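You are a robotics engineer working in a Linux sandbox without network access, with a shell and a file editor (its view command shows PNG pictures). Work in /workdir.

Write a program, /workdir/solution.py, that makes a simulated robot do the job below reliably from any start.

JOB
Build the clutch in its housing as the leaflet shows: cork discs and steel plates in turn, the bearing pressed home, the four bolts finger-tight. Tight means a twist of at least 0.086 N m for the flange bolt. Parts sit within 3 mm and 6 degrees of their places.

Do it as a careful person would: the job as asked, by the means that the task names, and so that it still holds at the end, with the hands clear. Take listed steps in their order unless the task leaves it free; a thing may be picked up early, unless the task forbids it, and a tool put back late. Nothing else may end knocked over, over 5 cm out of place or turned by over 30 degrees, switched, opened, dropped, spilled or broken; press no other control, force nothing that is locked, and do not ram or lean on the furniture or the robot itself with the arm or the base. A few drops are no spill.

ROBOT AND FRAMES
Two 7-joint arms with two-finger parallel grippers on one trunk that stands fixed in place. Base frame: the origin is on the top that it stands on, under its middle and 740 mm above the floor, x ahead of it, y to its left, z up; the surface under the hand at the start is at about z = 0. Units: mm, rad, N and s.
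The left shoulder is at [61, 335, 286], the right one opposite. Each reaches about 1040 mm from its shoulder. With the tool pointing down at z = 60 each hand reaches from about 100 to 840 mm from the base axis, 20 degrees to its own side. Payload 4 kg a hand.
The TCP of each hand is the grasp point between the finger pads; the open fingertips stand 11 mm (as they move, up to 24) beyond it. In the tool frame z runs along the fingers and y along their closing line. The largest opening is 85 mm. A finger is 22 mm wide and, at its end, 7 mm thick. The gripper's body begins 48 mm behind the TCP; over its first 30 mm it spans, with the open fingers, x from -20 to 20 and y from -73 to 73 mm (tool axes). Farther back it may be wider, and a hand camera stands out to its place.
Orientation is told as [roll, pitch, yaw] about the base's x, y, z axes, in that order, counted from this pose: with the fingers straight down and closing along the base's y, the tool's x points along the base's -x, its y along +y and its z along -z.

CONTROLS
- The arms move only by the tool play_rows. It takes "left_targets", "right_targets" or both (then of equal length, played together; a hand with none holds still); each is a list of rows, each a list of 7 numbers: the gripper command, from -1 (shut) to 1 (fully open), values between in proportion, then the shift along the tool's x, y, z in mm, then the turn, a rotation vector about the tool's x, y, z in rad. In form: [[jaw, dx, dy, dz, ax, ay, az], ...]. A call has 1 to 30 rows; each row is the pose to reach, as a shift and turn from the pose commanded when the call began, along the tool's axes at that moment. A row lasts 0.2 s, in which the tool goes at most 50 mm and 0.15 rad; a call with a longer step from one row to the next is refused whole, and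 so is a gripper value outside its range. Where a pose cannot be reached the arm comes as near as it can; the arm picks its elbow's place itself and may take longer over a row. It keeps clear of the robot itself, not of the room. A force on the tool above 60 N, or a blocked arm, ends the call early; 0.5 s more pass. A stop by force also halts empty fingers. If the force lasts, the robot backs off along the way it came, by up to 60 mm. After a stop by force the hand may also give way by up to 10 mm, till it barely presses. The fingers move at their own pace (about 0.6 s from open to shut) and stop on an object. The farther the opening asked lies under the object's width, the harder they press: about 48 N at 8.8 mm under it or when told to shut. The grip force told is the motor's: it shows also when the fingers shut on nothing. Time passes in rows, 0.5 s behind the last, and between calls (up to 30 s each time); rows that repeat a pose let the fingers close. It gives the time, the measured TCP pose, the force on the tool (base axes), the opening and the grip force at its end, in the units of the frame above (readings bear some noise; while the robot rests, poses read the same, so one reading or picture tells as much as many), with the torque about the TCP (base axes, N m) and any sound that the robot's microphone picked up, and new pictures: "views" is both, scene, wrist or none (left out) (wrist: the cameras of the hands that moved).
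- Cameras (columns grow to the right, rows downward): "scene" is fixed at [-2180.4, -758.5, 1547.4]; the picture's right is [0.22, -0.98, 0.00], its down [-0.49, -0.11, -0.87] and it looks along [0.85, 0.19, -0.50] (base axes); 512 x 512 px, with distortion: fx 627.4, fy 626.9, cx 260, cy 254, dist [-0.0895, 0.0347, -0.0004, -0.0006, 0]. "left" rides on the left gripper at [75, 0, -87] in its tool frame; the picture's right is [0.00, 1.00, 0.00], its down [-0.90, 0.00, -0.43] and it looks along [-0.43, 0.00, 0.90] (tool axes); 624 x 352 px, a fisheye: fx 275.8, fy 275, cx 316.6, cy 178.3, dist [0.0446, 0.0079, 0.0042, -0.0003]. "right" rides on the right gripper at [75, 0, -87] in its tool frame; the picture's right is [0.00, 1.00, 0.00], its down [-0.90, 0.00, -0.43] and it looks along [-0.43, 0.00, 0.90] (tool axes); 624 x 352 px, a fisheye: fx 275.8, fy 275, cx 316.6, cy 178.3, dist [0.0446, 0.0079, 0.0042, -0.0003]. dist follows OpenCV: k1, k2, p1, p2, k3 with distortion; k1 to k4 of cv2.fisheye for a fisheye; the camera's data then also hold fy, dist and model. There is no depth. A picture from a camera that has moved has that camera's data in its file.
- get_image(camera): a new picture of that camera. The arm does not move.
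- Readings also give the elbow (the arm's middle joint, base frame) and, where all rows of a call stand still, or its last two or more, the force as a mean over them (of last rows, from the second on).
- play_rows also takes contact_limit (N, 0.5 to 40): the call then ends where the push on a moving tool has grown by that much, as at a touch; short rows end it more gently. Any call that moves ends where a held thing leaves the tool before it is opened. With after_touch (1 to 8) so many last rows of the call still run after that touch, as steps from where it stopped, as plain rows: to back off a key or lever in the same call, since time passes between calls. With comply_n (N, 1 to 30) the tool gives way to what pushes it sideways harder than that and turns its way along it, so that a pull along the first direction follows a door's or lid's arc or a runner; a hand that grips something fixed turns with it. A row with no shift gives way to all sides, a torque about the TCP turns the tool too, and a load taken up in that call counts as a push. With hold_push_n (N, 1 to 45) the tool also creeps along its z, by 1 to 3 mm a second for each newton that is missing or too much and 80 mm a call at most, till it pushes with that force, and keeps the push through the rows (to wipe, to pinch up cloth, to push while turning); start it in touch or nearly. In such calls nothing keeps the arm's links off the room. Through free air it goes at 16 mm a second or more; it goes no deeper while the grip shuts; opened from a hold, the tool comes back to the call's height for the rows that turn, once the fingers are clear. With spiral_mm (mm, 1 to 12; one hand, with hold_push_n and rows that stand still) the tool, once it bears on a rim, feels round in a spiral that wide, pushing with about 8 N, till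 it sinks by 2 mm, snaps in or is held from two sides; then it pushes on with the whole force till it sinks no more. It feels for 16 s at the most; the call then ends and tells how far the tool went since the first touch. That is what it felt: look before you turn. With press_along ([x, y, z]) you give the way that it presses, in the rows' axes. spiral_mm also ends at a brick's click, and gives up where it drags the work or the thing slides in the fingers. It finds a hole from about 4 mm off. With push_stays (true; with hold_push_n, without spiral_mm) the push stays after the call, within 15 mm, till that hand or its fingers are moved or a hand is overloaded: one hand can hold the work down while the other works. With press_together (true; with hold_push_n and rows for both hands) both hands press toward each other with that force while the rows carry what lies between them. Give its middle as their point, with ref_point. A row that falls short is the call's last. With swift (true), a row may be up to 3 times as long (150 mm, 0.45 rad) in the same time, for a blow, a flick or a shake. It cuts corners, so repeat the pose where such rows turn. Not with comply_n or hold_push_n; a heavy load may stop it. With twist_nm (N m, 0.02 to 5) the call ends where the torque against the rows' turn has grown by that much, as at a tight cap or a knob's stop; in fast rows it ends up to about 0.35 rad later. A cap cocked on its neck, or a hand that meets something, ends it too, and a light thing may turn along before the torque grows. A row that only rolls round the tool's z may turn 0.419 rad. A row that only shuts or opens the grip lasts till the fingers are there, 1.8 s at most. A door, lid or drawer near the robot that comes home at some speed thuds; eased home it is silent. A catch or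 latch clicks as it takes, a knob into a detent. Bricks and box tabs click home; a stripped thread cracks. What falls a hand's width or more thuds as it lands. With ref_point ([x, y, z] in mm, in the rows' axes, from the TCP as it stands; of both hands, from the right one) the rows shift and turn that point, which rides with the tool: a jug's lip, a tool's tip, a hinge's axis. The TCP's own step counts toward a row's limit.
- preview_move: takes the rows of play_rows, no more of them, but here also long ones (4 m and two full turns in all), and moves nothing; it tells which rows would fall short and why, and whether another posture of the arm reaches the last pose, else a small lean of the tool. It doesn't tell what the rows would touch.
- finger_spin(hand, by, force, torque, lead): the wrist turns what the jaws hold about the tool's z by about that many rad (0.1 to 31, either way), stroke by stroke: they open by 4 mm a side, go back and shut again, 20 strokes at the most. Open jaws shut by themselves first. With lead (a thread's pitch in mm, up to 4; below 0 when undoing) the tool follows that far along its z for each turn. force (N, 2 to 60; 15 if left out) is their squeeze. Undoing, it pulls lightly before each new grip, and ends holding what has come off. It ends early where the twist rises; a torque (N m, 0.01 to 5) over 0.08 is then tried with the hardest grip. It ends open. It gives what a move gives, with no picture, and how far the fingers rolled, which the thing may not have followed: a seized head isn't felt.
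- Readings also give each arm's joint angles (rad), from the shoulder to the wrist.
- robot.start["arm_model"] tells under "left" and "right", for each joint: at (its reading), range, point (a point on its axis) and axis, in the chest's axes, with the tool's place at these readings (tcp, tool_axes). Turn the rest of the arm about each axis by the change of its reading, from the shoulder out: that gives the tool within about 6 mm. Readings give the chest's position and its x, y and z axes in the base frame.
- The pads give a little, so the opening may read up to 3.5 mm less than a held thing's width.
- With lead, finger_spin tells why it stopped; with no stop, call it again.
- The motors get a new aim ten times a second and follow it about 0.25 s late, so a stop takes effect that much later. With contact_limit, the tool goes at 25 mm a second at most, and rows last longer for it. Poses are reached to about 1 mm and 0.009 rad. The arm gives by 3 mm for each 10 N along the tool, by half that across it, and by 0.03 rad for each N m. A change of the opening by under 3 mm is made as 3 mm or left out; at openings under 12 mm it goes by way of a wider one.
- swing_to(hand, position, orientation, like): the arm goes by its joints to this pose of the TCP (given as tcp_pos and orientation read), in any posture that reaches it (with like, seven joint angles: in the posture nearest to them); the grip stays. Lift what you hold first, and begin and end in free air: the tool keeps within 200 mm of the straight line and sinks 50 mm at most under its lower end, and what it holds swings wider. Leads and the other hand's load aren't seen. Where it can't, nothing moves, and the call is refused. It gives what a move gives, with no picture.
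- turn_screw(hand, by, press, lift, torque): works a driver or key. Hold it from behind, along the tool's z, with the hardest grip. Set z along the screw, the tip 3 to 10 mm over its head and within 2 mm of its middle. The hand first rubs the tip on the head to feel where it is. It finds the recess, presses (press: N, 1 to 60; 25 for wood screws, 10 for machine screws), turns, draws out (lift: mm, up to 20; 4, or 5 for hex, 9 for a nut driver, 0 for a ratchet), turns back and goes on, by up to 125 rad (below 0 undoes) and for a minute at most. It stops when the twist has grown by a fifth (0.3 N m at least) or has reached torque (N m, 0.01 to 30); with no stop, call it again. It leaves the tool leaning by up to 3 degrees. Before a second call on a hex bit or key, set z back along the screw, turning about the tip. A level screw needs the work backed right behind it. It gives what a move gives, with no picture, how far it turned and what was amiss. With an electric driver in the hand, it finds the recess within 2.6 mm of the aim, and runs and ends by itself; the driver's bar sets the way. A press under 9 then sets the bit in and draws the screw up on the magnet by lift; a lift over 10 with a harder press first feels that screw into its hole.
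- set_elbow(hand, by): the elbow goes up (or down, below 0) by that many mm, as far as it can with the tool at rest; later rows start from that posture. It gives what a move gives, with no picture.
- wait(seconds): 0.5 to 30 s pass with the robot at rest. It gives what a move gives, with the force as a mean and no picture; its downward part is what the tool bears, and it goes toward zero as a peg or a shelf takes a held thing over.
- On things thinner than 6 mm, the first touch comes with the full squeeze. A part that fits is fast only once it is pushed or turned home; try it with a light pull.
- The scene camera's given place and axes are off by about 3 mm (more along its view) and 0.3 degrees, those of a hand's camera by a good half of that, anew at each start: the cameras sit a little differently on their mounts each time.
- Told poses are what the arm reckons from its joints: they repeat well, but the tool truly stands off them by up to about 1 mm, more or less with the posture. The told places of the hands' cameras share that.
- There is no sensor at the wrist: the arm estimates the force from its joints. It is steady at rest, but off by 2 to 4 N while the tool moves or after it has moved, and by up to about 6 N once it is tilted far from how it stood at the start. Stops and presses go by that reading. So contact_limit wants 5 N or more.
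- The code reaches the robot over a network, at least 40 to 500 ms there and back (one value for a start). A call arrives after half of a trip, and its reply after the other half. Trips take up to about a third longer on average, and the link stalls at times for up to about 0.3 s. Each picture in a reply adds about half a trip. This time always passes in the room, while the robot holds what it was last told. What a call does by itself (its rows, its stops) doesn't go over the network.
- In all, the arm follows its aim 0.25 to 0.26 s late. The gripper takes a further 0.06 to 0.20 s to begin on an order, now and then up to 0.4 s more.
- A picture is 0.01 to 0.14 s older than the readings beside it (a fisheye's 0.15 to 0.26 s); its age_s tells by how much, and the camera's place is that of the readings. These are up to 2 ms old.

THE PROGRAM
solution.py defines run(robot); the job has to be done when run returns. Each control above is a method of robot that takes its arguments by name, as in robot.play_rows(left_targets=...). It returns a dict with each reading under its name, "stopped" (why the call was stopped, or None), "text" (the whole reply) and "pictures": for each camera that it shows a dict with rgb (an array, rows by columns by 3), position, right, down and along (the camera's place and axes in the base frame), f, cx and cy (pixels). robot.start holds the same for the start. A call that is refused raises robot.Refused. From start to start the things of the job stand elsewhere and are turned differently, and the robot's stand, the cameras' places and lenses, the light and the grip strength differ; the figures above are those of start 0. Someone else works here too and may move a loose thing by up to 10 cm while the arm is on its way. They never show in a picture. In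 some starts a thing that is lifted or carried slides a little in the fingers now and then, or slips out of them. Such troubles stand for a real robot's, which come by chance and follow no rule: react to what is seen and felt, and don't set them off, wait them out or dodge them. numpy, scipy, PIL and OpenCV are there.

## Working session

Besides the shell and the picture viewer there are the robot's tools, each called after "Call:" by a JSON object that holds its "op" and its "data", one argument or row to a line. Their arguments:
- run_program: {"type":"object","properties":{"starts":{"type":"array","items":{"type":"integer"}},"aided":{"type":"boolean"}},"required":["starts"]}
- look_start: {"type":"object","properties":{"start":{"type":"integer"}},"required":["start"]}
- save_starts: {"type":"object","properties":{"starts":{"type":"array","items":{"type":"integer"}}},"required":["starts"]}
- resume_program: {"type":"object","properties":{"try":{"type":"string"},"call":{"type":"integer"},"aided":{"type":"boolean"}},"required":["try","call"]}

Start 0 reads:
clock: 0.0
left_tcp_pos: [446.7, 109.4, 290.3]
left_orientation: [0.0, -0.002, 0.0]
left_force: [0.0, 0.0, 0.0]
left_moment: [0.0, 0.0, 0.0]
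left_grip_width: 85.1
left_grip_force: 0.0
left_joint angles: [0.14, 0.4, -0.557, 1.478, 0.213, 1.325, 2.429]
left_elbow: [219.9, 313.9, 674.9]
right_tcp_pos: [374.7, -266.6, 352.8]
right_orientation: [0.0, 0.0, 0.0]
right_force: [0.0, 0.0, 0.0]
right_moment: [0.0, 0.0, 0.0]
right_grip_width: 85.1
right_grip_force: 0.0
right_joint angles: [2.079, -0.522, 1.276, 1.716, 0.497, 1.588, 2.307]
right_elbow: [168.1, -504.0, 654.1]
chest position: [-0.0, 0.0, 285.8]
chest axes: [[1.0, 0.0, 0.0], [0.0, 1.0, 0.0], [0.0, 0.0, 1.0]]
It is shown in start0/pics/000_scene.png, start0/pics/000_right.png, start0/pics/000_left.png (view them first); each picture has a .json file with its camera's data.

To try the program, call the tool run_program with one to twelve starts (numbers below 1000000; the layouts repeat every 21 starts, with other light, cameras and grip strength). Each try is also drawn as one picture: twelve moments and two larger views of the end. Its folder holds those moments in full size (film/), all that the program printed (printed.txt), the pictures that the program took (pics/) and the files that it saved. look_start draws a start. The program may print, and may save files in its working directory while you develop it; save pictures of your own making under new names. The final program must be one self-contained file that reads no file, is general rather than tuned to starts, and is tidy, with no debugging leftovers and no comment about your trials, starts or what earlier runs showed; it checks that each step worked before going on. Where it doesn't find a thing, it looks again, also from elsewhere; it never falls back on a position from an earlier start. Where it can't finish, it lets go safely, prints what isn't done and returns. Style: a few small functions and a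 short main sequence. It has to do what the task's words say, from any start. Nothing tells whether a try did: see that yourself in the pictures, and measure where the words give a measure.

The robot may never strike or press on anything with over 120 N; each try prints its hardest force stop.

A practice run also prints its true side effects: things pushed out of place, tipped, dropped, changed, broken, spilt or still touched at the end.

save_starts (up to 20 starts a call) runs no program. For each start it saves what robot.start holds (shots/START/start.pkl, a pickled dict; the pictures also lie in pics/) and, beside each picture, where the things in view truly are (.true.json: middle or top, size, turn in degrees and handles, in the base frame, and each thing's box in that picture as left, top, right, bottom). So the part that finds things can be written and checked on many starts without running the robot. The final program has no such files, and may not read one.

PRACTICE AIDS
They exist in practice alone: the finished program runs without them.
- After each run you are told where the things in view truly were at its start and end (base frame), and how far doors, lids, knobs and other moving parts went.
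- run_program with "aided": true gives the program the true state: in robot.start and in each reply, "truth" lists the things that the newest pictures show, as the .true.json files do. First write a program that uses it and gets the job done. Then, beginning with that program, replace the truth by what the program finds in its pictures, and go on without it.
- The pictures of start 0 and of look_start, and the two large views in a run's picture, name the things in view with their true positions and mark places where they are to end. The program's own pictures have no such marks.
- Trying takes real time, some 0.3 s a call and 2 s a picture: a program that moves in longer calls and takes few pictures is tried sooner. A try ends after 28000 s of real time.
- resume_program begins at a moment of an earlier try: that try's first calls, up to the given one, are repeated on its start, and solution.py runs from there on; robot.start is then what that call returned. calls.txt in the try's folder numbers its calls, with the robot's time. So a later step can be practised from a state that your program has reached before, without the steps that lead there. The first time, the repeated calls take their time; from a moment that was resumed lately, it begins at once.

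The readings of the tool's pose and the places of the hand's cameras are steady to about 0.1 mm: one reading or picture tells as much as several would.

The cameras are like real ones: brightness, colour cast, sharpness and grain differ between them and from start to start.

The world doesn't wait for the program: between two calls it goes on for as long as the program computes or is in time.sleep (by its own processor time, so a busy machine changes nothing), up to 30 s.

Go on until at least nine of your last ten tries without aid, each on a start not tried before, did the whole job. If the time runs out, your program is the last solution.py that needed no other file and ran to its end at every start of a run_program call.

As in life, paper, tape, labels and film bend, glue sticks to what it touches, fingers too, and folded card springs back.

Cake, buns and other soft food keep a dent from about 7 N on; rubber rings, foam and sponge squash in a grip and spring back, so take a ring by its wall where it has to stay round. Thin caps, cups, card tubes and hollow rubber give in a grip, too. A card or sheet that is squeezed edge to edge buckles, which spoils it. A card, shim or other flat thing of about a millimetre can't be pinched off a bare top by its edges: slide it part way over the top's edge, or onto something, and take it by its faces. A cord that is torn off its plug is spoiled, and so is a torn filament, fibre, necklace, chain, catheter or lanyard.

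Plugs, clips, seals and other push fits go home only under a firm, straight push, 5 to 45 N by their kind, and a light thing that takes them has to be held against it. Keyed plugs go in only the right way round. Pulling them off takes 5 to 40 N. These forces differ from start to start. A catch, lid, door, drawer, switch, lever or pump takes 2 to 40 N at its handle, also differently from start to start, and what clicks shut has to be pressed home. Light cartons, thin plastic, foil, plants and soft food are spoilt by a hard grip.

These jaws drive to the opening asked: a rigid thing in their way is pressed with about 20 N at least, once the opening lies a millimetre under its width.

```bash
cd /workdir; ls -laR . | head -100; nproc; free -g; python3 -c "import cv2, numpy, scipy; print(cv2.__version__, numpy.__version__, scipy.__version__)"
```

```text
.:
total 16
drwxr-xr-x  4 agent agent 4096 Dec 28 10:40 .
drwxr-xr-x 22 root  root  4096 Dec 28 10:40 ..
drwxr-xr-x  2 agent agent 4096 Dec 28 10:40 pics
drwxr-xr-x  3 agent agent 4096 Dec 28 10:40 start0

./pics:
total 8
drwxr-xr-x 2 agent agent 4096 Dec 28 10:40 .
drwxr-xr-x 4 agent agent 4096 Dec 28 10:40 ..

./start0:
total 12
drwxr-xr-x 3 agent agent 4096 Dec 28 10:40 .
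drwxr-xr-x 4 agent agent 4096 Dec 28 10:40 ..
drwxr-xr-x 2 agent agent 4096 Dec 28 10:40 pics

./start0/pics:
total 1020
drwxr-xr-x 2 agent agent   4096 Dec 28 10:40 .
drwxr-xr-x 3 agent agent   4096 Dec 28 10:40 ..
-rw-r--r-- 1 agent agent    267 Jan  1  1970 000_left.json
-rw-r--r-- 1 agent agent 347351 Jan  1  1970 000_left.png
-rw-r--r-- 1 agent agent    268 Jan  1  1970 000_right.json
-rw-r--r-- 1 agent agent 327214 Jan  1  1970 000_right.png
-rw-r--r-- 1 agent agent    278 Jan  1  1970 000_scene.json
-rw-r--r-- 1 agent agent 344330 Jan  1  1970 000_scene.png
2
               total        used        free      shared  buff/cache   available
Mem:               3           0           3           0           0           3
Swap:              0           0           0
4.12.0 2.3.5 1.16.1
```

View /workdir/start0/pics/000_scene.png

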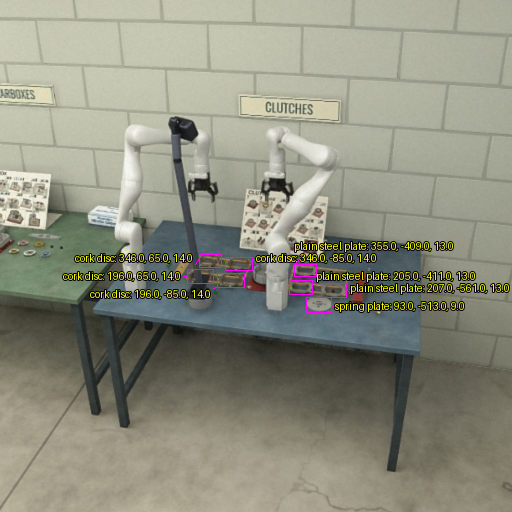

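View /workdir/start0/pics/000_right.png

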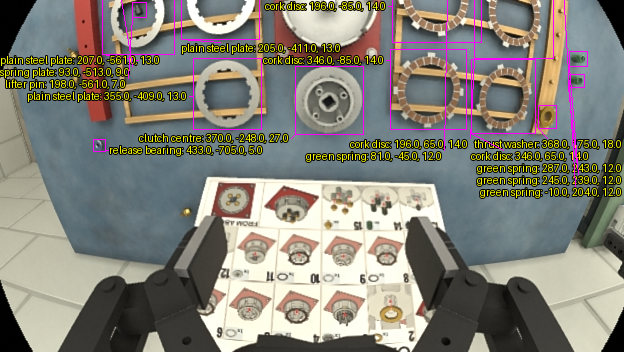

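View /workdir/start0/pics/000_left.png

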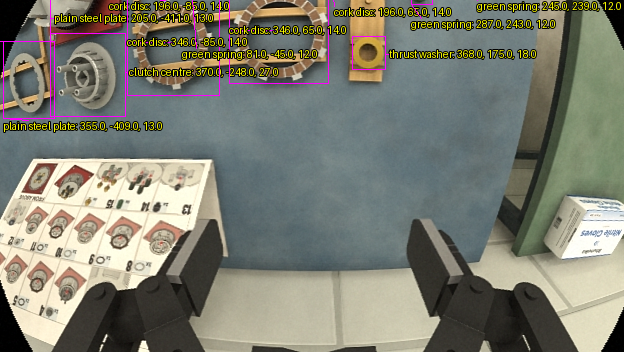

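Call:
{"op": "save_starts", "data": {
  "starts": [0,1,2,3,4,5,6,7,8,9,10,11,12,13,14,15,16,17,18,19]
}}

```text
shots/0: start.pkl, pics/000_scene.true.json, pics/000_right.true.json, pics/000_left.true.json
shots/1: start.pkl, pics/000_scene.true.json, pics/000_right.true.json, pics/000_left.true.json
shots/2: start.pkl, pics/000_scene.true.json, pics/000_right.true.json, pics/000_left.true.json
shots/3: start.pkl, pics/000_scene.true.json, pics/000_right.true.json, pics/000_left.true.json
shots/4: start.pkl, pics/000_scene.true.json, pics/000_right.true.json, pics/000_left.true.json
shots/5: start.pkl, pics/000_scene.true.json, pics/000_right.true.json, pics/000_left.true.json
shots/6: start.pkl, pics/000_scene.true.json, pics/000_right.true.json, pics/000_left.true.json
shots/7: start.pkl, pics/000_scene.true.json, pics/000_right.true.json, pics/000_left.true.json
shots/8: start.pkl, pics/000_scene.true.json, pics/000_right.true.json, pics/000_left.true.json
shots/9: start.pkl, pics/000_scene.true.json, pics/000_right.true.json, pics/000_left.true.json
shots/10: start.pkl, pics/000_scene.true.json, pics/000_right.true.json, pics/000_left.true.json
shots/11: start.pkl, pics/000_scene.true.json, pics/000_right.true.json, pics/000_left.true.json
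shots/12: start.pkl, pics/000_scene.true.json, pics/000_right.true.json, pics/000_left.true.json
shots/13: start.pkl, pics/000_scene.true.json, pics/000_right.true.json, pics/000_left.true.json
shots/14: start.pkl, pics/000_scene.true.json, pics/000_right.true.json, pics/000_left.true.json
shots/15: start.pkl, pics/000_scene.true.json, pics/000_right.true.json, pics/000_left.true.json
shots/16: start.pkl, pics/000_scene.true.json, pics/000_right.true.json, pics/000_left.true.json
shots/17: start.pkl, pics/000_scene.true.json, pics/000_right.true.json, pics/000_left.true.json
shots/18: start.pkl, pics/000_scene.true.json, pics/000_right.true.json, pics/000_left.true.json
shots/19: start.pkl, pics/000_scene.true.json, pics/000_right.true.json, pics/000_left.true.json
```

```bash
cd /workdir; cat start0/pics/*.json
```

```text
{"position": [371.5, 109.3, 377.3], "right": [-0.0008, 1.0, 0.0003], "down": [0.9026, 0.0006, 0.4304], "along": [0.4304, 0.0006, -0.9026], "f": 275.8, "cx": 316.6, "cy": 178.3, "fy": 275.0, "dist": [0.0446, 0.0079, 0.0042, -0.0003], "model": "fisheye", "age_s": 0.19}{"position": [299.0, -266.3, 440.2], "right": [-0.0008, 1.0, 0.001], "down": [0.9027, 0.0002, 0.4305], "along": [0.4305, 0.0012, -0.9027], "f": 275.8, "cx": 316.6, "cy": 178.3, "fy": 275.0, "dist": [0.0446, 0.0079, 0.0042, -0.0003], "model": "fisheye", "age_s": 0.195}{"position": [-2180.4, -758.5, 1547.4], "right": [0.2163, -0.9763, 0.0], "down": [-0.486, -0.1077, -0.8673], "along": [0.8467, 0.1876, -0.4978], "f": 627.4, "cx": 260.0, "cy": 254.0, "fy": 626.9, "dist": [-0.0895, 0.0347, -0.0004, -0.0006, 0], "model": "radial", "age_s": 0.034}
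```

```bash
cd /workdir; ls -la shots/0 shots/0/pics; for f in shots/0/pics/*.true.json; do echo $f; cat $f; echo; done; python3 -c "
import pickle
s=pickle.load(open('shots/0/start.pkl','rb'))
for k,v in s.items():
    if k=='pictures':
        for c,p in v.items(): print(c,{a:(b if a!='rgb' else b.shape) for a,b in p.items()})
    else: print(k,':',v)
"
```

```text
shots/0:
total 2072
drwxr-xr-x  3 agent agent    4096 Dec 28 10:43 .
drwxr-xr-x 22 agent agent    4096 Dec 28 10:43 ..
drwxr-xr-x  2 agent agent    4096 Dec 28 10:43 pics
-rw-r--r--  1 agent agent 2109235 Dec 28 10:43 start.pkl

shots/0/pics:
total 1028
drwxr-xr-x 2 agent agent   4096 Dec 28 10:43 .
drwxr-xr-x 3 agent agent   4096 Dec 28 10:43 ..
-rw-r--r-- 1 agent agent    267 Jan  1  1970 000_left.json
-rw-r--r-- 1 agent agent 347078 Jan  1  1970 000_left.png
-rw-r--r-- 1 agent agent   2567 Jan  1  1970 000_left.true.json
-rw-r--r-- 1 agent agent    268 Jan  1  1970 000_right.json
-rw-r--r-- 1 agent agent 312321 Jan  1  1970 000_right.png
-rw-r--r-- 1 agent agent   2709 Jan  1  1970 000_right.true.json
-rw-r--r-- 1 agent agent    278 Jan  1  1970 000_scene.json
-rw-r--r-- 1 agent agent 353075 Jan  1  1970 000_scene.png
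-rw-r--r-- 1 agent agent   2493 Jan  1  1970 000_scene.true.json
shots/0/pics/000_left.true.json
{"time_s": 0.0, "things": [{"name": "thrust washer", "centre": [368.0, 175.0, 18.0], "size": [40.0, 40.0, 4.0], "yaw": -90.0, "tilt": 0, "foot_top_z": [16.0, 20.0], "box": [352, 36, 385, 69]}, {"name": "clutch centre", "centre": [370.0, -248.0, 27.0], "size": [108.0, 108.0, 54.0], "yaw": -97.0, "tilt": 0, "foot_top_z": [0.0, 54.0], "box": [50, 33, 125, 116]}, {"name": "cork disc", "centre": [196.0, -85.0, 14.0], "size": [122.0, 122.0, 3.0], "yaw": -78.0, "tilt": 0, "foot_top_z": [12.0, 15.0], "box": [109, -114, 222, -5]}, {"name": "plain steel plate", "centre": [205.0, -411.0, 13.0], "size": [108.0, 108.0, 2.0], "yaw": -82.0, "tilt": 0, "foot_top_z": [12.0, 14.0], "box": [-4, -46, 50, 41]}, {"name": "cork disc", "centre": [196.0, 65.0, 14.0], "size": [122.0, 122.0, 3.0], "yaw": -60.0, "tilt": 0, "foot_top_z": [12.0, 15.0], "box": [221, -121, 330, -29]}, {"name": "plain steel plate", "centre": [207.0, -561.0, 13.0], "size": [108.0, 108.0, 2.0], "yaw": -68.0, "tilt": 0, "foot_top_z": [12.0, 14.0]}, {"name": "cork disc", "centre": [346.0, -85.0, 14.0], "size": [122.0, 122.0, 3.0], "yaw": -42.0, "tilt": 0, "foot_top_z": [12.0, 15.0], "box": [127, -8, 219, 95]}, {"name": "plain steel plate", "centre": [355.0, -409.0, 13.0], "size": [108.0, 108.0, 2.0], "yaw": -54.0, "tilt": 0, "foot_top_z": [12.0, 14.0], "box": [3, 41, 54, 118]}, {"name": "cork disc", "centre": [346.0, 65.0, 14.0], "size": [122.0, 122.0, 3.0], "yaw": -24.0, "tilt": 0, "foot_top_z": [12.0, 15.0], "box": [229, -12, 328, 83]}, {"name": "spring plate", "centre": [93.0, -513.0, 9.0], "size": [110.0, 110.0, 18.0], "yaw": -134.0, "tilt": 0, "foot_top_z": [0.0, 18.0]}, {"name": "lifter pin", "centre": [198.0, -561.0, 7.0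], "size": [14.0, 14.0, 17.0], "yaw": 105.0, "tilt": 90, "foot_top_z": [-3.0, 17.0]}, {"name": "green spring", "centre": [287.0, 243.0, 12.0], "size": [17.0, 17.0, 24.0], "yaw": 49.0, "tilt": 0, "foot_top_z": [0.0, 24.0], "box": [411, -14, 432, 4]}, {"name": "green spring", "centre": [245.0, 239.0, 12.0], "size": [17.0, 17.0, 24.0], "yaw": 136.0, "tilt": 0, "foot_top_z": [0.0, 24.0], "box": [407, -47, 430, -26]}, {"name": "green spring", "centre": [81.0, -45.0, 12.0], "size": [17.0, 17.0, 24.0], "yaw": -151.0, "tilt": 0, "foot_top_z": [0.0, 24.0], "box": [182, -148, 211, -128]}, {"name": "green spring", "centre": [-10.0, 204.0, 12.0], "size": [17.0, 17.0, 24.0], "yaw": -14.0, "tilt": 0, "foot_top_z": [0.0, 24.0]}, {"name": "release bearing", "centre": [433.0, -705.0, 5.0], "size": [22.0, 22.0, 9.0], "yaw": -156.0, "tilt": 0, "foot_top_z": [0.0, 9.0]}]}
shots/0/pics/000_right.true.json
{"time_s": 0.0, "things": [{"name": "thrust washer", "centre": [368.0, 175.0, 18.0], "size": [40.0, 40.0, 4.0], "yaw": -90.0, "tilt": 0, "foot_top_z": [16.0, 20.0], "box": [538, 105, 556, 128]}, {"name": "clutch centre", "centre": [370.0, -248.0, 27.0], "size": [108.0, 108.0, 54.0], "yaw": -97.0, "tilt": 0, "foot_top_z": [0.0, 54.0], "box": [295, 66, 363, 134]}, {"name": "cork disc", "centre": [196.0, -85.0, 14.0], "size": [122.0, 122.0, 3.0], "yaw": -78.0, "tilt": 0, "foot_top_z": [12.0, 15.0], "box": [392, -47, 481, 42]}, {"name": "plain steel plate", "centre": [205.0, -411.0, 13.0], "size": [108.0, 108.0, 2.0], "yaw": -82.0, "tilt": 0, "foot_top_z": [12.0, 14.0], "box": [181, -39, 259, 39]}, {"name": "cork disc", "centre": [196.0, 65.0, 14.0], "size": [122.0, 122.0, 3.0], "yaw": -60.0, "tilt": 0, "foot_top_z": [12.0, 15.0], "box": [474, -32, 553, 58]}, {"name": "plain steel plate", "centre":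 [207.0, -561.0, 13.0], "size": [108.0, 108.0, 2.0], "yaw": -68.0, "tilt": 0, "foot_top_z": [12.0, 14.0], "box": [102, -26, 174, 54]}, {"name": "cork disc", "centre": [346.0, -85.0, 14.0], "size": [122.0, 122.0, 3.0], "yaw": -42.0, "tilt": 0, "foot_top_z": [12.0, 15.0], "box": [390, 49, 466, 129]}, {"name": "plain steel plate", "centre": [355.0, -409.0, 13.0], "size": [108.0, 108.0, 2.0], "yaw": -54.0, "tilt": 0, "foot_top_z": [12.0, 14.0], "box": [193, 58, 261, 129]}, {"name": "cork disc", "centre": [346.0, 65.0, 14.0], "size": [122.0, 122.0, 3.0], "yaw": -24.0, "tilt": 0, "foot_top_z": [12.0, 15.0], "box": [471, 59, 535, 133]}, {"name": "spring plate", "centre": [93.0, -513.0, 9.0], "size": [110.0, 110.0, 18.0], "yaw": -134.0, "tilt": 0, "foot_top_z": [0.0, 18.0], "box": [119, -97, 205, -13]}, {"name": "lifter pin", "centre": [198.0, -561.0, 7.0], "size": [14.0, 14.0, 17.0], "yaw": 105.0, "tilt": 90, "foot_top_z": [-3.0, 17.0], "box": [132, 2, 146, 17]}, {"name": "green spring", "centre": [287.0, 243.0, 12.0], "size": [17.0, 17.0, 24.0], "yaw": 49.0, "tilt": 0, "foot_top_z": [0.0, 24.0], "box": [568, 74, 584, 87]}, {"name": "green spring", "centre": [245.0, 239.0, 12.0], "size": [17.0, 17.0, 24.0], "yaw": 136.0, "tilt": 0, "foot_top_z": [0.0, 24.0], "box": [569, 51, 587, 66]}, {"name": "green spring", "centre": [81.0, -45.0, 12.0], "size": [17.0, 17.0, 24.0], "yaw": -151.0, "tilt": 0, "foot_top_z": [0.0, 24.0], "box": [448, -77, 472, -56]}, {"name": "green spring", "centre": [-10.0, 204.0, 12.0], "size": [17.0, 17.0, 24.0], "yaw": -14.0, "tilt": 0, "foot_top_z": [0.0, 24.0], "box": [560, -88, 590, -59]}, {"name": "release bearing", "centre": [433.0, -705.0, 5.0], "size": [22.0, 22.0, 9.0], "yaw": -156.0, "tilt": 0, "foot_top_z": [0.0, 9.0], "box": [93, 139, 105, 151]}]}
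shots/0/pics/000_scene.true.json
{"time_s": 0.0, "things": [{"name": "thrust washer", "centre": [368.0, 175.0, 18.0], "size": [40.0, 40.0, 4.0], "yaw": -90.0, "tilt": 0, "foot_top_z": [16.0, 20.0]}, {"name": "clutch centre", "centre": [370.0, -248.0, 27.0], "size": [108.0, 108.0, 54.0], "yaw": -97.0, "tilt": 0, "foot_top_z": [0.0, 54.0]}, {"name": "cork disc", "centre": [196.0, -85.0, 14.0], "size": [122.0, 122.0, 3.0], "yaw": -78.0, "tilt": 0, "foot_top_z": [12.0, 15.0], "box": [217, 273, 244, 287]}, {"name": "plain steel plate", "centre": [205.0, -411.0, 13.0], "size": [108.0, 108.0, 2.0], "yaw": -82.0, "tilt": 0, "foot_top_z": [12.0, 14.0], "box": [289, 280, 312, 294]}, {"name": "cork disc", "centre": [196.0, 65.0, 14.0], "size": [122.0, 122.0, 3.0], "yaw": -60.0, "tilt": 0, "foot_top_z": [12.0, 15.0], "box": [187, 269, 213, 283]}, {"name": "plain steel plate", "centre": [207.0, -561.0, 13.0], "size": [108.0, 108.0, 2.0], "yaw": -68.0, "tilt": 0, "foot_top_z": [12.0, 14.0], "box": [321, 283, 346, 297]}, {"name": "cork disc", "centre": [346.0, -85.0, 14.0], "size": [122.0, 122.0, 3.0], "yaw": -42.0, "tilt": 0, "foot_top_z": [12.0, 15.0], "box": [225, 257, 252, 270]}, {"name": "plain steel plate", "centre": [355.0, -409.0, 13.0], "size": [108.0, 108.0, 2.0], "yaw": -54.0, "tilt": 0, "foot_top_z": [12.0, 14.0], "box": [294, 264, 316, 276]}, {"name": "cork disc", "centre": [346.0, 65.0, 14.0], "size": [122.0, 122.0, 3.0], "yaw": -24.0, "tilt": 0, "foot_top_z": [12.0, 15.0], "box": [199, 254, 221, 267]}, {"name": "spring plate", "centre": [93.0, -513.0, 9.0], "size": [110.0, 110.0, 18.0], "yaw": -134.0, "tilt": 0, "foot_top_z": [0.0, 18.0], "box": [306, 297, 331, 312]}, {"name": "lifter pin", "centre": [198.0, -561.0, 7.0], "size": [14.0, 14.0, 17.0], "yaw": 105.0, "tilt":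 90, "foot_top_z": [-3.0, 17.0]}, {"name": "green spring", "centre": [287.0, 243.0, 12.0], "size": [17.0, 17.0, 24.0], "yaw": 49.0, "tilt": 0, "foot_top_z": [0.0, 24.0]}, {"name": "green spring", "centre": [245.0, 239.0, 12.0], "size": [17.0, 17.0, 24.0], "yaw": 136.0, "tilt": 0, "foot_top_z": [0.0, 24.0]}, {"name": "green spring", "centre": [81.0, -45.0, 12.0], "size": [17.0, 17.0, 24.0], "yaw": -151.0, "tilt": 0, "foot_top_z": [0.0, 24.0]}, {"name": "green spring", "centre": [-10.0, 204.0, 12.0], "size": [17.0, 17.0, 24.0], "yaw": -14.0, "tilt": 0, "foot_top_z": [0.0, 24.0]}, {"name": "release bearing", "centre": [433.0, -705.0, 5.0], "size": [22.0, 22.0, 9.0], "yaw": -156.0, "tilt": 0, "foot_top_z": [0.0, 9.0]}]}
stopped : None
text : clock: 0.0
left_tcp_pos: [446.7, 109.4, 290.3]
left_orientation: [0.0, -0.002, 0.0]
left_force: [0.0, 0.0, 0.0]
left_moment: [0.0, 0.0, 0.0]
left_grip_width: 85.1
left_grip_force: 0.0
left_joint angles: [0.14, 0.4, -0.557, 1.478, 0.213, 1.325, 2.429]
left_elbow: [219.9, 313.9, 674.9]
right_tcp_pos: [374.7, -266.6, 352.8]
right_orientation: [0.0, 0.0, 0.0]
right_force: [0.0, 0.0, 0.0]
right_moment: [0.0, 0.0, 0.0]
right_grip_width: 85.1
right_grip_force: 0.0
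right_joint angles: [2.079, -0.522, 1.276, 1.716, 0.497, 1.588, 2.307]
right_elbow: [168.1, -504.0, 654.1]
chest position: [-0.0, 0.0, 285.8]
chest axes: [[1.0, 0.0, 0.0], [0.0, 1.0, 0.0], [0.0, 0.0, 1.0]]
clock : 0.0
left_tcp_pos : [446.7, 109.4, 290.3]
left_orientation : [0.0, -0.002, 0.0]
left_force : [0.0, 0.0, 0.0]
left_moment : [0.0, 0.0, 0.0]
left_grip_width : 85.1
left_grip_force : 0.0
left_joint angles : [0.14, 0.4, -0.557, 1.478, 0.213, 1.325, 2.429]
left_elbow : [219.9, 313.9, 674.9]
right_tcp_pos : [374.7, -266.6, 352.8]
right_orientation : [0.0, 0.0, 0.0]
right_force : [0.0, 0.0, 0.0]
right_moment : [0.0, 0.0, 0.0]
right_grip_width : 85.1
right_grip_force : 0.0
right_joint angles : [2.079, -0.522, 1.276, 1.716, 0.497, 1.588, 2.307]
right_elbow : [168.1, -504.0, 654.1]
chest position : [-0.0, 0.0, 285.8]
chest axes : [[1.0, 0.0, 0.0], [0.0, 1.0, 0.0], [0.0, 0.0, 1.0]]
scene {'position': array([-2180.4,  -758.5,  1547.4]), 'right': array([ 0.2163, -0.9763,  0.    ]), 'down': array([-0.486 , -0.1077, -0.8673]), 'along': array([ 0.8467,  0.1876, -0.4978]), 'f': 627.4, 'cx': 260.0, 'cy': 254.0, 'fy': 626.9, 'dist': array([-0.0895,  0.0347, -0.0004, -0.0006,  0.    ]), 'model': 'radial', 'age_s': 0.034, 'rgb': (512, 512, 3)}
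right {'position': array([ 299. , -266.3,  440.2]), 'right': array([-8.e-04,  1.e+00,  1.e-03]), 'down': array([9.027e-01, 2.000e-04, 4.305e-01]), 'along': array([ 0.4305,  0.0012, -0.9027]), 'f': 275.8, 'cx': 316.6, 'cy': 178.3, 'fy': 275.0, 'dist': array([ 0.0446,  0.0079,  0.0042, -0.0003]), 'model': 'fisheye', 'age_s': 0.195, 'rgb': (352, 624, 3)}
left {'position': array([371.5, 109.3, 377.3]), 'right': array([-8.e-04,  1.e+00,  3.e-04]), 'down': array([9.026e-01, 6.000e-04, 4.304e-01]), 'along': array([ 4.304e-01,  6.000e-04, -9.026e-01]), 'f': 275.8, 'cx': 316.6, 'cy': 178.3, 'fy': 275.0, 'dist': array([ 0.0446,  0.0079,  0.0042, -0.0003]), 'model': 'fisheye', 'age_s': 0.19, 'rgb': (352, 624, 3)}
arm_model : {'left': {'at': [0.13963, 0.39898, -0.55606, 1.47777, 0.21328, 1.3247, 2.4288], 'range': [[-3.05433, 3.05433], [-2.19911, 2.19911], [-3.05433, 3.05433], [0.03491, 2.53073], [-3.05433, 3.05433], [-2.04204, 2.04204], [-3.05433, 3.05433]], 'point': [[60.0, 330.0, -128.3], [60.7, 335.3, 0.0], [142.6, 330.3, 193.9], [219.7, 314.0, 389.1], [368.9, 176.9, 339.8], [446.6, 109.6, 314.0], [446.6, 109.5, 146.6]], 'axis': [[0.0, 0.0, -1.0], [0.1391, 0.9903, 0.0], [0.3847, -0.054, 0.9215], [0.5998, 0.7735, -0.205], [0.7344, -0.6338, -0.2429], [0.6535, 0.757, 0.0004], [0.0009, -0.0003, -1.0]], 'slides': [False, False, False, False, False, False, False], 'tcp': [446.7, 109.4, 4.5], 'tool_axes': [[-1.0, -0.0007, -0.0009], [-0.0007, 1.0, -0.0003], [0.0009, -0.0003, -1.0]]}, 'right': {'at': [2.07886, -0.52116, 1.27549, 1.71601, 0.4969, 1.5879, 2.30645], 'range': [[-3.05433, 3.05433], [-2.19911, 2.19911], [-3.05433, 3.05433], [0.03491, 2.53073], [-3.05433, 3.05433], [-2.04204, 2.04204], [-3.05433, 3.05433]], 'point': [[60.0, -330.0, -128.3], [64.7, -327.4, 0.0], [121.2, -415.8, 182.5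], [168.0, -503.6, 368.0], [303.5, -345.3, 374.8], [374.4, -266.6, 376.6], [374.4, -266.4, 209.2]], 'axis': [[0.0, 0.0, 1.0], [-0.8737, -0.4865, 0.0], [-0.2422, 0.4349, -0.8673], [-0.6579, 0.5834, 0.4763], [-0.6706, -0.7416, -0.0179], [-0.7418, 0.6707, -0.0004], [-0.0008, -0.0003, 1.0]], 'slides': [False, False, False, False, False, False, False], 'tcp': [374.6, -266.4, 67.1], 'tool_axes': [[-1.0, -0.0006, -0.0008], [-0.0006, 1.0, 0.0003], [0.0008, 0.0003, -1.0]]}}
```

View /workdir/shots/0/pics/000_right.png

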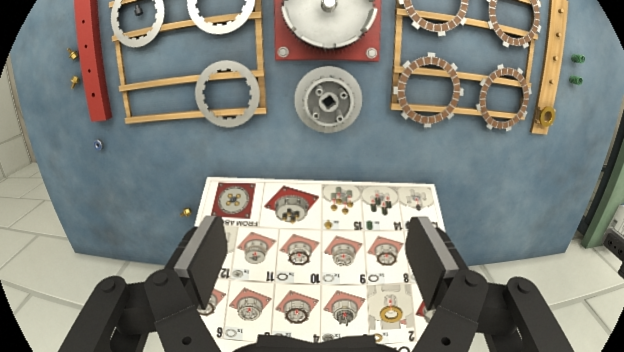

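```bash
cd /workdir; mkdir -p tmp; cat > tmp/mont.py <<'E'
import cv2,numpy as np,json,pickle
for g in range(4):
    rows=[]
    for s in range(g*5,g*5+5):
        a=cv2.imread(f'shots/{s}/pics/000_right.png');b=cv2.imread(f'shots/{s}/pics/000_left.png');c=cv2.imread(f'shots/{s}/pics/000_scene.png')
        c=cv2.resize(c[150:400,100:450],(493,352))
        r=np.hstack([a,b,c]);cv2.putText(r,str(s),(5,30),0,1,(0,255,255),2);rows.append(r)
    cv2.imwrite(f'tmp/m{g}.png',np.vstack(rows))
for s in range(20):
    th={}
    for c in ['scene','left','right']:
        for t in json.load(open(f'shots/{s}/pics/000_{c}.true.json'))['things']:
            th[(t['name'],tuple(t['centre']))]=t
    st=pickle.load(open(f'shots/{s}/start.pkl','rb'))
    print('== ',s,st['left_tcp_pos'],st['right_tcp_pos'],st['left_orientation'],st['right_orientation'],st['chest position'])
    print('   ',' | '.join(f"{t['name']} {[int(v) for v in t['centre']]} y{int(t['yaw'])}"+(f" t{t['tilt']}" if t['tilt'] else '') for t in th.values()))
E
python3 tmp/mont.py
```

```text
==  0 [446.7, 109.4, 290.3] [374.7, -266.6, 352.8] [0.0, -0.002, 0.0] [0.0, 0.0, 0.0] [-0.0, 0.0, 285.8]
    thrust washer [368, 175, 18] y-90 | clutch centre [370, -248, 27] y-97 | cork disc [196, -85, 14] y-78 | plain steel plate [205, -411, 13] y-82 | cork disc [196, 65, 14] y-60 | plain steel plate [207, -561, 13] y-68 | cork disc [346, -85, 14] y-42 | plain steel plate [355, -409, 13] y-54 | cork disc [346, 65, 14] y-24 | spring plate [93, -513, 9] y-134 | lifter pin [198, -561, 7] y105 t90 | green spring [287, 243, 12] y49 | green spring [245, 239, 12] y136 | green spring [81, -45, 12] y-151 | green spring [-10, 204, 12] y-14 | release bearing [433, -705, 5] y-156
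==  1 [445.6, 390.6, 343.0] [454.7, -66.2, 291.7] [0.0, 0.0, 0.001] [0.0, 0.0, 0.0] [0.2, 0.2, 285.8]
    thrust washer [418, 425, 18] y-90 | clutch centre [435, -23, 27] y-90 | cork disc [246, 165, 14] y-78 | plain steel plate [244, -168, 13] y-83 | cork disc [246, 315, 14] y-60 | plain steel plate [243, -318, 13] y-69 | cork disc [396, 165, 14] y-42 | plain steel plate [394, -169, 13] y-55 | cork disc [396, 315, 14] y-24 | spring plate [137, -152, 9] y92 | lifter pin [252, -182, 7] y44 t67 | green spring [212, 513, 12] y142 | green spring [501, 287, 12] y88 | green spring [585, 388, 12] y-111 | green spring [351, 496, 12] y-172 | release bearing [540, -216, 5] y41
==  2 [542.7, -27.8, 290.1] [343.8, -304.9, 354.4] [0.0, 0.0, 0.0] [0.0, 0.0, 0.0] [-0.0, -0.0, 286.0]
    thrust washer [411, 132, 18] y-93 | clutch centre [413, -302, 27] y-90 | cork disc [246, -135, 14] y-78 | plain steel plate [248, -460, 13] y-80 | cork disc [246, 15, 14] y-60 | plain steel plate [254, -610, 13] y-66 | cork disc [396, -135, 14] y-42 | plain steel plate [397, -454, 13] y-52 | cork disc [396, 15, 14] y-24 | spring plate [167, -494, 17] y-87 t9 | lifter pin [309, -637, 10] y27 t135 | green spring [411, 225, 12] y-125 | green spring [339, 204, 12] y-108 | green spring [581, -49, 12] y-64 | green spring [50, 201, 12] y-53 | release bearing [474, -625, 5] y64
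==  3 [395.9, 373.2, 347.1] [376.3, -16.1, 306.4] [0.0, -0.002, 0.0] [-0.002, -0.001, 0.0] [0.1, -0.0, 286.0]
    thrust washer [414, 427, 18] y-90 | clutch centre [448, -17, 27] y-90 | cork disc [246, 165, 14] y-78 | plain steel plate [236, -169, 13] y-84 | cork disc [246, 315, 14] y-60 | plain steel plate [234, -319, 13] y-70 | cork disc [396, 165, 14] y-42 | plain steel plate [385, -171, 13] y-56 | cork disc [396, 315, 14] y-24 | spring plate [463, -220, 17] y-130 t9 | lifter pin [484, -508, 9] y-150 | green spring [117, 111, 12] y-18 | green spring [581, 436, 12] y-27 | green spring [117, 457, 12] y115 | green spring [509, 278, 12] y162 | release bearing [472, -350, 5] y41
==  4 [454.1, 577.4, 307.8] [376.4, 1.1, 345.9] [0.0, 0.0, 0.0] [0.002, -0.002, 0.002] [0.1, -0.1, 285.9]
    thrust washer [418, 525, 18] y-90 | clutch centre [453, 90, 27] y-77 | cork disc [246, 265, 14] y-78 | plain steel plate [246, -65, 13] y-83 | cork disc [246, 415, 14] y-60 | plain steel plate [246, -215, 13] y-69 | cork disc [396, 265, 14] y-42 | plain steel plate [396, -65, 13] y-55 | cork disc [396, 415, 14] y-24 | spring plate [397, -87, 23] y100 | lifter pin [291, -422, 9] y14 | green spring [520, 584, 12] y-69 | green spring [370, 626, 12] y30 | green spring [82, 427, 12] y32 | green spring [127, 405, 12] y150 | release bearing [496, -199, 5] y145
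==  5 [347.1, 489.7, 368.5] [451.8, 83.4, 284.0] [0.0, 0.0, 0.0] [0.0, 0.0, 0.004] [-0.0, 0.1, 285.9]
    thrust washer [390, 541, 18] y-96 | clutch centre [468, 86, 27] y84 | cork disc [246, 265, 14] y-78 | plain steel plate [246, -65, 13] y-83 | cork disc [246, 415, 14] y-60 | plain steel plate [246, -215, 13] y-69 | cork disc [396, 265, 14] y-42 | plain steel plate [396, -65, 13] y-55 | cork disc [396, 415, 14] y-24 | spring plate [374, -76, 23] y-108 | lifter pin [274, -101, 23] y-53 | green spring [295, 555, 20] y-174 | green spring [126, 558, 12] y1 | green spring [535, 361, 12] y-102 | green spring [203, 656, 12] y-152 | release bearing [514, -264, 5] y-163
==  6 [462.5, 285.1, 327.7] [453.3, -75.8, 345.9] [0.0, -0.002, 0.0] [0.0, 0.0, 0.0] [-0.1, -0.1, 285.6]
    thrust washer [418, 325, 18] y-90 | clutch centre [424, -112, 27] y-81 | cork disc [246, 65, 14] y-78 | plain steel plate [245, -266, 13] y-86 | cork disc [246, 215, 14] y-60 | plain steel plate [238, -416, 13] y-72 | cork disc [396, 65, 14] y-42 | plain steel plate [395, -274, 13] y-58 | cork disc [396, 215, 14] y-24 | spring plate [336, -392, 22] y112 t2 | lifter pin [252, -329, 9] y-150 t180 | green spring [148, 390, 12] y50 | green spring [409, 401, 12] y-80 | green spring [87, 250, 12] y156 | green spring [611, 152, 12] y-125 | release bearing [513, -555, 5] y115
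==  7 [459.4, -17.7, 374.3] [410.5, -429.1, 313.6] [-0.002, 0.0, 0.0] [0.0, 0.002, -0.002] [0.2, -0.2, 285.6]
    thrust washer [418, 125, 18] y-90 | clutch centre [440, -311, 27] y-90 | cork disc [246, -135, 14] y-78 | plain steel plate [246, -465, 13] y-83 | cork disc [246, 15, 14] y-60 | plain steel plate [246, -615, 13] y-69 | cork disc [396, -135, 14] y-42 | plain steel plate [396, -465, 13] y-55 | cork disc [396, 15, 14] y-24 | spring plate [280, -472, 23] y-143 t7 | lifter pin [391, -374, 9] y-107 t180 | green spring [161, 218, 12] y-55 | green spring [506, 131, 12] y-113 | green spring [88, -47, 12] y37 | green spring [548, 32, 12] y149 | release bearing [73, -687, 5] y-55
==  8 [398.6, 229.5, 332.5] [453.4, -76.8, 341.8] [0.0, 0.0, 0.0] [0.0, 0.0, 0.0] [-0.1, 0.0, 285.7]
    thrust washer [399, 230, 18] y-92 | clutch centre [422, -208, 27] y-76 | cork disc [246, -35, 14] y-78 | plain steel plate [250, -365, 13] y-86 | cork disc [246, 115, 14] y-60 | plain steel plate [241, -515, 13] y-72 | cork disc [396, -35, 14] y-42 | plain steel plate [399, -373, 13] y-58 | cork disc [396, 115, 14] y-24 | spring plate [435, -485, 20] y-101 t12 | lifter pin [518, -326, 9] y66 | green spring [316, 364, 12] y125 | green spring [339, 322, 12] y-43 | green spring [77, 90, 12] y14 | green spring [460, 232, 8] y88 t90 | release bearing [508, -383, 5] y-8
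==  9 [457.1, -47.3, 374.2] [406.2, -485.9, 359.5] [0.0, 0.0, 0.0] [-0.002, -0.002, 0.0] [0.0, -0.1, 285.7]
    thrust washer [400, 149, 18] y-87 | clutch centre [427, -314, 27] y-72 | cork disc [246, -135, 14] y-78 | plain steel plate [253, -466, 13] y-86 | cork disc [246, 15, 14] y-60 | plain steel plate [245, -615, 13] y-72 | cork disc [396, -135, 14] y-42 | plain steel plate [403, -474, 13] y-58 | cork disc [396, 15, 14] y-24 | spring plate [277, -482, 23] y133 | lifter pin [312, -753, 9] y81 | green spring [532, 96, 12] y-144 | green spring [173, 229, 12] y-126 | green spring [535, 16, 12] y-75 | green spring [62, 93, 12] y10 | release bearing [490, -588, 5] y-70
==  10 [459.0, 18.9, 374.0] [438.3, -443.9, 364.6] [-0.002, 0.0, 0.0] [-0.004, 0.0, -0.001] [-0.1, -0.1, 285.8]
    thrust washer [504, 147, 18] y-90 | clutch centre [444, -309, 27] y-76 | cork disc [246, -135, 14] y-78 | plain steel plate [234, -463, 13] y-87 | cork disc [246, 15, 14] y-60 | plain steel plate [224, -612, 13] y-73 | cork disc [396, -135, 14] y-42 | plain steel plate [383, -473, 13] y-59 | cork disc [396, 15, 14] y-24 | spring plate [404, -613, 21] y99 | lifter pin [295, -413, 15] y138 | green spring [135, 79, 12] y64 | green spring [204, 206, 12] y-82 | green spring [573, -71, 12] y146 | green spring [61, 95, 12] y32 | release bearing [484, -424, 5] y-79
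==  11 [382.2, 256.4, 339.5] [536.5, -87.6, 272.1] [0.0, 0.0, 0.0] [0.0, 0.0, 0.0] [-0.0, 0.0, 285.8]
    thrust washer [442, 341, 18] y-91 | clutch centre [434, -95, 27] y-91 | cork disc [246, 65, 14] y-78 | plain steel plate [248, -262, 13] y-79 | cork disc [246, 215, 14] y-60 | plain steel plate [259, -413, 13] y-65 | cork disc [396, 65, 14] y-42 | plain steel plate [400, -252, 13] y-49 | cork disc [396, 215, 14] y-24 | spring plate [346, -311, 20] y120 t12 | lifter pin [466, -289, 9] y66 | green spring [113, 416, 12] y107 | green spring [236, 410, 12] y-77 | green spring [-1, 224, 12] y-161 | green spring [503, 357, 8] y-91 t90 | release bearing [356, -603, 5] y-179
==  12 [459.7, 356.0, 360.1] [367.5, -80.0, 321.7] [0.002, 0.002, 0.0] [0.0, 0.0, 0.0] [0.1, 0.1, 286.0]
    thrust washer [418, 325, 18] y-90 | clutch centre [452, -103, 27] y-82 | cork disc [246, 65, 14] y-78 | plain steel plate [252, -257, 13] y-84 | cork disc [246, 215, 14] y-60 | plain steel plate [250, -407, 13] y-70 | cork disc [396, 65, 14] y-42 | plain steel plate [402, -258, 13] y-56 | cork disc [396, 215, 14] y-24 | spring plate [278, -300, 23] y161 t2 | lifter pin [532, -346, 9] y-21 | green spring [474, 373, 12] y-178 | green spring [311, 431, 12] y76 | green spring [509, 252, 12] y-82 | green spring [322, 485, 12] y124 | release bearing [532, -449, 5] y-129
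==  13 [378.6, 527.6, 373.8] [374.3, 38.9, 244.2] [0.0, 0.0, 0.0] [0.0, 0.0, 0.0] [0.2, -0.0, 285.6]
    thrust washer [418, 425, 18] y-90 | clutch centre [484, 0, 27] y-81 | cork disc [246, 165, 14] y-78 | plain steel plate [271, -163, 13] y-84 | cork disc [246, 315, 14] y-60 | plain steel plate [269, -313, 13] y-70 | cork disc [396, 165, 14] y-42 | plain steel plate [421, -165, 13] y-56 | cork disc [396, 315, 14] y-24 | spring plate [292, -225, 23] y-55 | lifter pin [570, -250, 9] y70 | green spring [262, 480, 12] y19 | green spring [226, 541, 12] y88 | green spring [180, 469, 12] y-68 | green spring [515, 269, 12] y-133 | release bearing [540, -441, 5] y-6
==  14 [542.7, -30.0, 285.9] [439.8, -485.3, 333.5] [0.0, 0.0, 0.0] [0.0, 0.0, 0.0] [0.0, -0.0, 286.0]
    thrust washer [418, 125, 18] y-90 | clutch centre [467, -311, 27] y-86 | cork disc [246, -135, 14] y-78 | plain steel plate [246, -465, 13] y-83 | cork disc [246, 15, 14] y-60 | plain steel plate [246, -615, 13] y-69 | cork disc [396, -135, 14] y-42 | plain steel plate [396, -465, 13] y-55 | cork disc [396, 15, 14] y-24 | spring plate [169, -501, 17] y128 t9 | lifter pin [479, -413, 9] y155 | green spring [53, -67, 12] y0 | green spring [530, 30, 12] y-45 | green spring [269, 208, 12] y137 | release bearing [269, -827, 5] y-44 | flange bolt [439, -778, 10] y-13 t107
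==  15 [444.1, 120.0, 265.0] [384.1, -252.6, 367.7] [0.0, 0.0, 0.0] [0.002, -0.002, 0.0] [-0.1, -0.1, 285.6]
    thrust washer [418, 225, 18] y-90 | clutch centre [424, -199, 27] y-81 | cork disc [246, -35, 14] y-78 | plain steel plate [246, -365, 13] y-83 | cork disc [246, 115, 14] y-60 | plain steel plate [246, -515, 13] y-69 | cork disc [396, -35, 14] y-42 | plain steel plate [396, -365, 13] y-55 | cork disc [396, 115, 14] y-24 | spring plate [251, -722, 9] y-83 | lifter pin [459, -530, 9] y-142 | green spring [517, 183, 12] y-140 | green spring [43, 74, 12] y-170 | green spring [285, 354, 12] y-122 | green spring [107, 140, 12] y5 | release bearing [345, -686, 5] y30
==  16 [441.3, 317.7, 270.3] [536.6, -88.1, 283.7] [0.0, -0.002, -0.002] [0.0, 0.0, 0.0] [-0.1, 0.1, 285.9]
    thrust washer [418, 325, 18] y-90 | clutch centre [428, -109, 27] y-72 | cork disc [246, 65, 14] y-78 | plain steel plate [266, -265, 13] y-84 | cork disc [246, 215, 14] y-60 | plain steel plate [264, -415, 13] y-70 | cork disc [396, 65, 14] y-42 | plain steel plate [416, -268, 13] y-56 | cork disc [396, 215, 14] y-24 | spring plate [283, -322, 23] y-167 | lifter pin [443, -325, 21] y152 | green spring [627, 204, 12] y-153 | green spring [283, 381, 12] y88 | green spring [515, 314, 12] y-146 | green spring [275, 334, 20] y162 | release bearing [466, -587, 5] y-11
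==  17 [425.1, 475.8, 279.4] [376.4, 5.1, 281.5] [0.002, 0.0, -0.005] [0.0, 0.0, 0.0] [0.1, 0.0, 285.8]
    thrust washer [418, 425, 18] y-90 | clutch centre [438, 8, 27] y-88 | cork disc [246, 165, 14] y-78 | plain steel plate [276, -159, 13] y-83 | cork disc [246, 315, 14] y-60 | plain steel plate [276, -309, 13] y-69 | cork disc [396, 165, 14] y-42 | plain steel plate [426, -159, 13] y-55 | cork disc [396, 315, 14] y-24 | spring plate [242, -129, 22] y29 t6 | lifter pin [527, -207, 9] y-147 | green spring [65, 439, 12] y84 | green spring [170, 525, 12] y-136 | green spring [339, 527, 12] y-137 | green spring [548, 282, 12] y-123 | release bearing [527, -108, 5] y178
==  18 [409.5, 210.0, 329.5] [437.3, -142.2, 352.8] [-0.002, 0.0, 0.002] [0.0, -0.001, 0.002] [-0.2, 0.1, 285.8]
    thrust washer [424, 278, 18] y-93 | clutch centre [391, -152, 27] y174 | cork disc [196, 15, 14] y-78 | plain steel plate [196, -315, 13] y-83 | cork disc [196, 165, 14] y-60 | plain steel plate [196, -465, 13] y-69 | cork disc [346, 15, 14] y-42 | plain steel plate [345, -315, 13] y-55 | cork disc [346, 165, 14] y-24 | spring plate [419, -336, 18] y-134 t9 | lifter pin [496, -546, 9] y-89 | green spring [383, 382, 12] y-162 | green spring [227, 413, 12] y-95 | green spring [7, 124, 12] y-90 | green spring [199, 354, 12] y117 | release bearing [93, -409, 5] y-4
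==  19 [367.5, 81.2, 373.4] [450.0, -304.0, 322.9] [0.0, 0.0, 0.0] [-0.003, 0.0, 0.004] [-0.1, 0.0, 285.9]
    thrust washer [418, 225, 18] y-90 | clutch centre [411, -199, 27] y89 | cork disc [246, -35, 14] y-78 | plain steel plate [244, -361, 13] y-88 | cork disc [246, 115, 14] y-60 | plain steel plate [230, -510, 13] y-74 | cork disc [396, -35, 14] y-42 | plain steel plate [394, -375, 13] y-60 | cork disc [396, 115, 14] y-24 | spring plate [297, -408, 23] y99 | lifter pin [103, -497, 9] y-39 | green spring [569, 207, 12] y151 | green spring [165, 266, 12] y-166 | green spring [205, 329, 12] y144 | green spring [325, 294, 12] y-8 | release bearing [236, -697, 5] y-126
```

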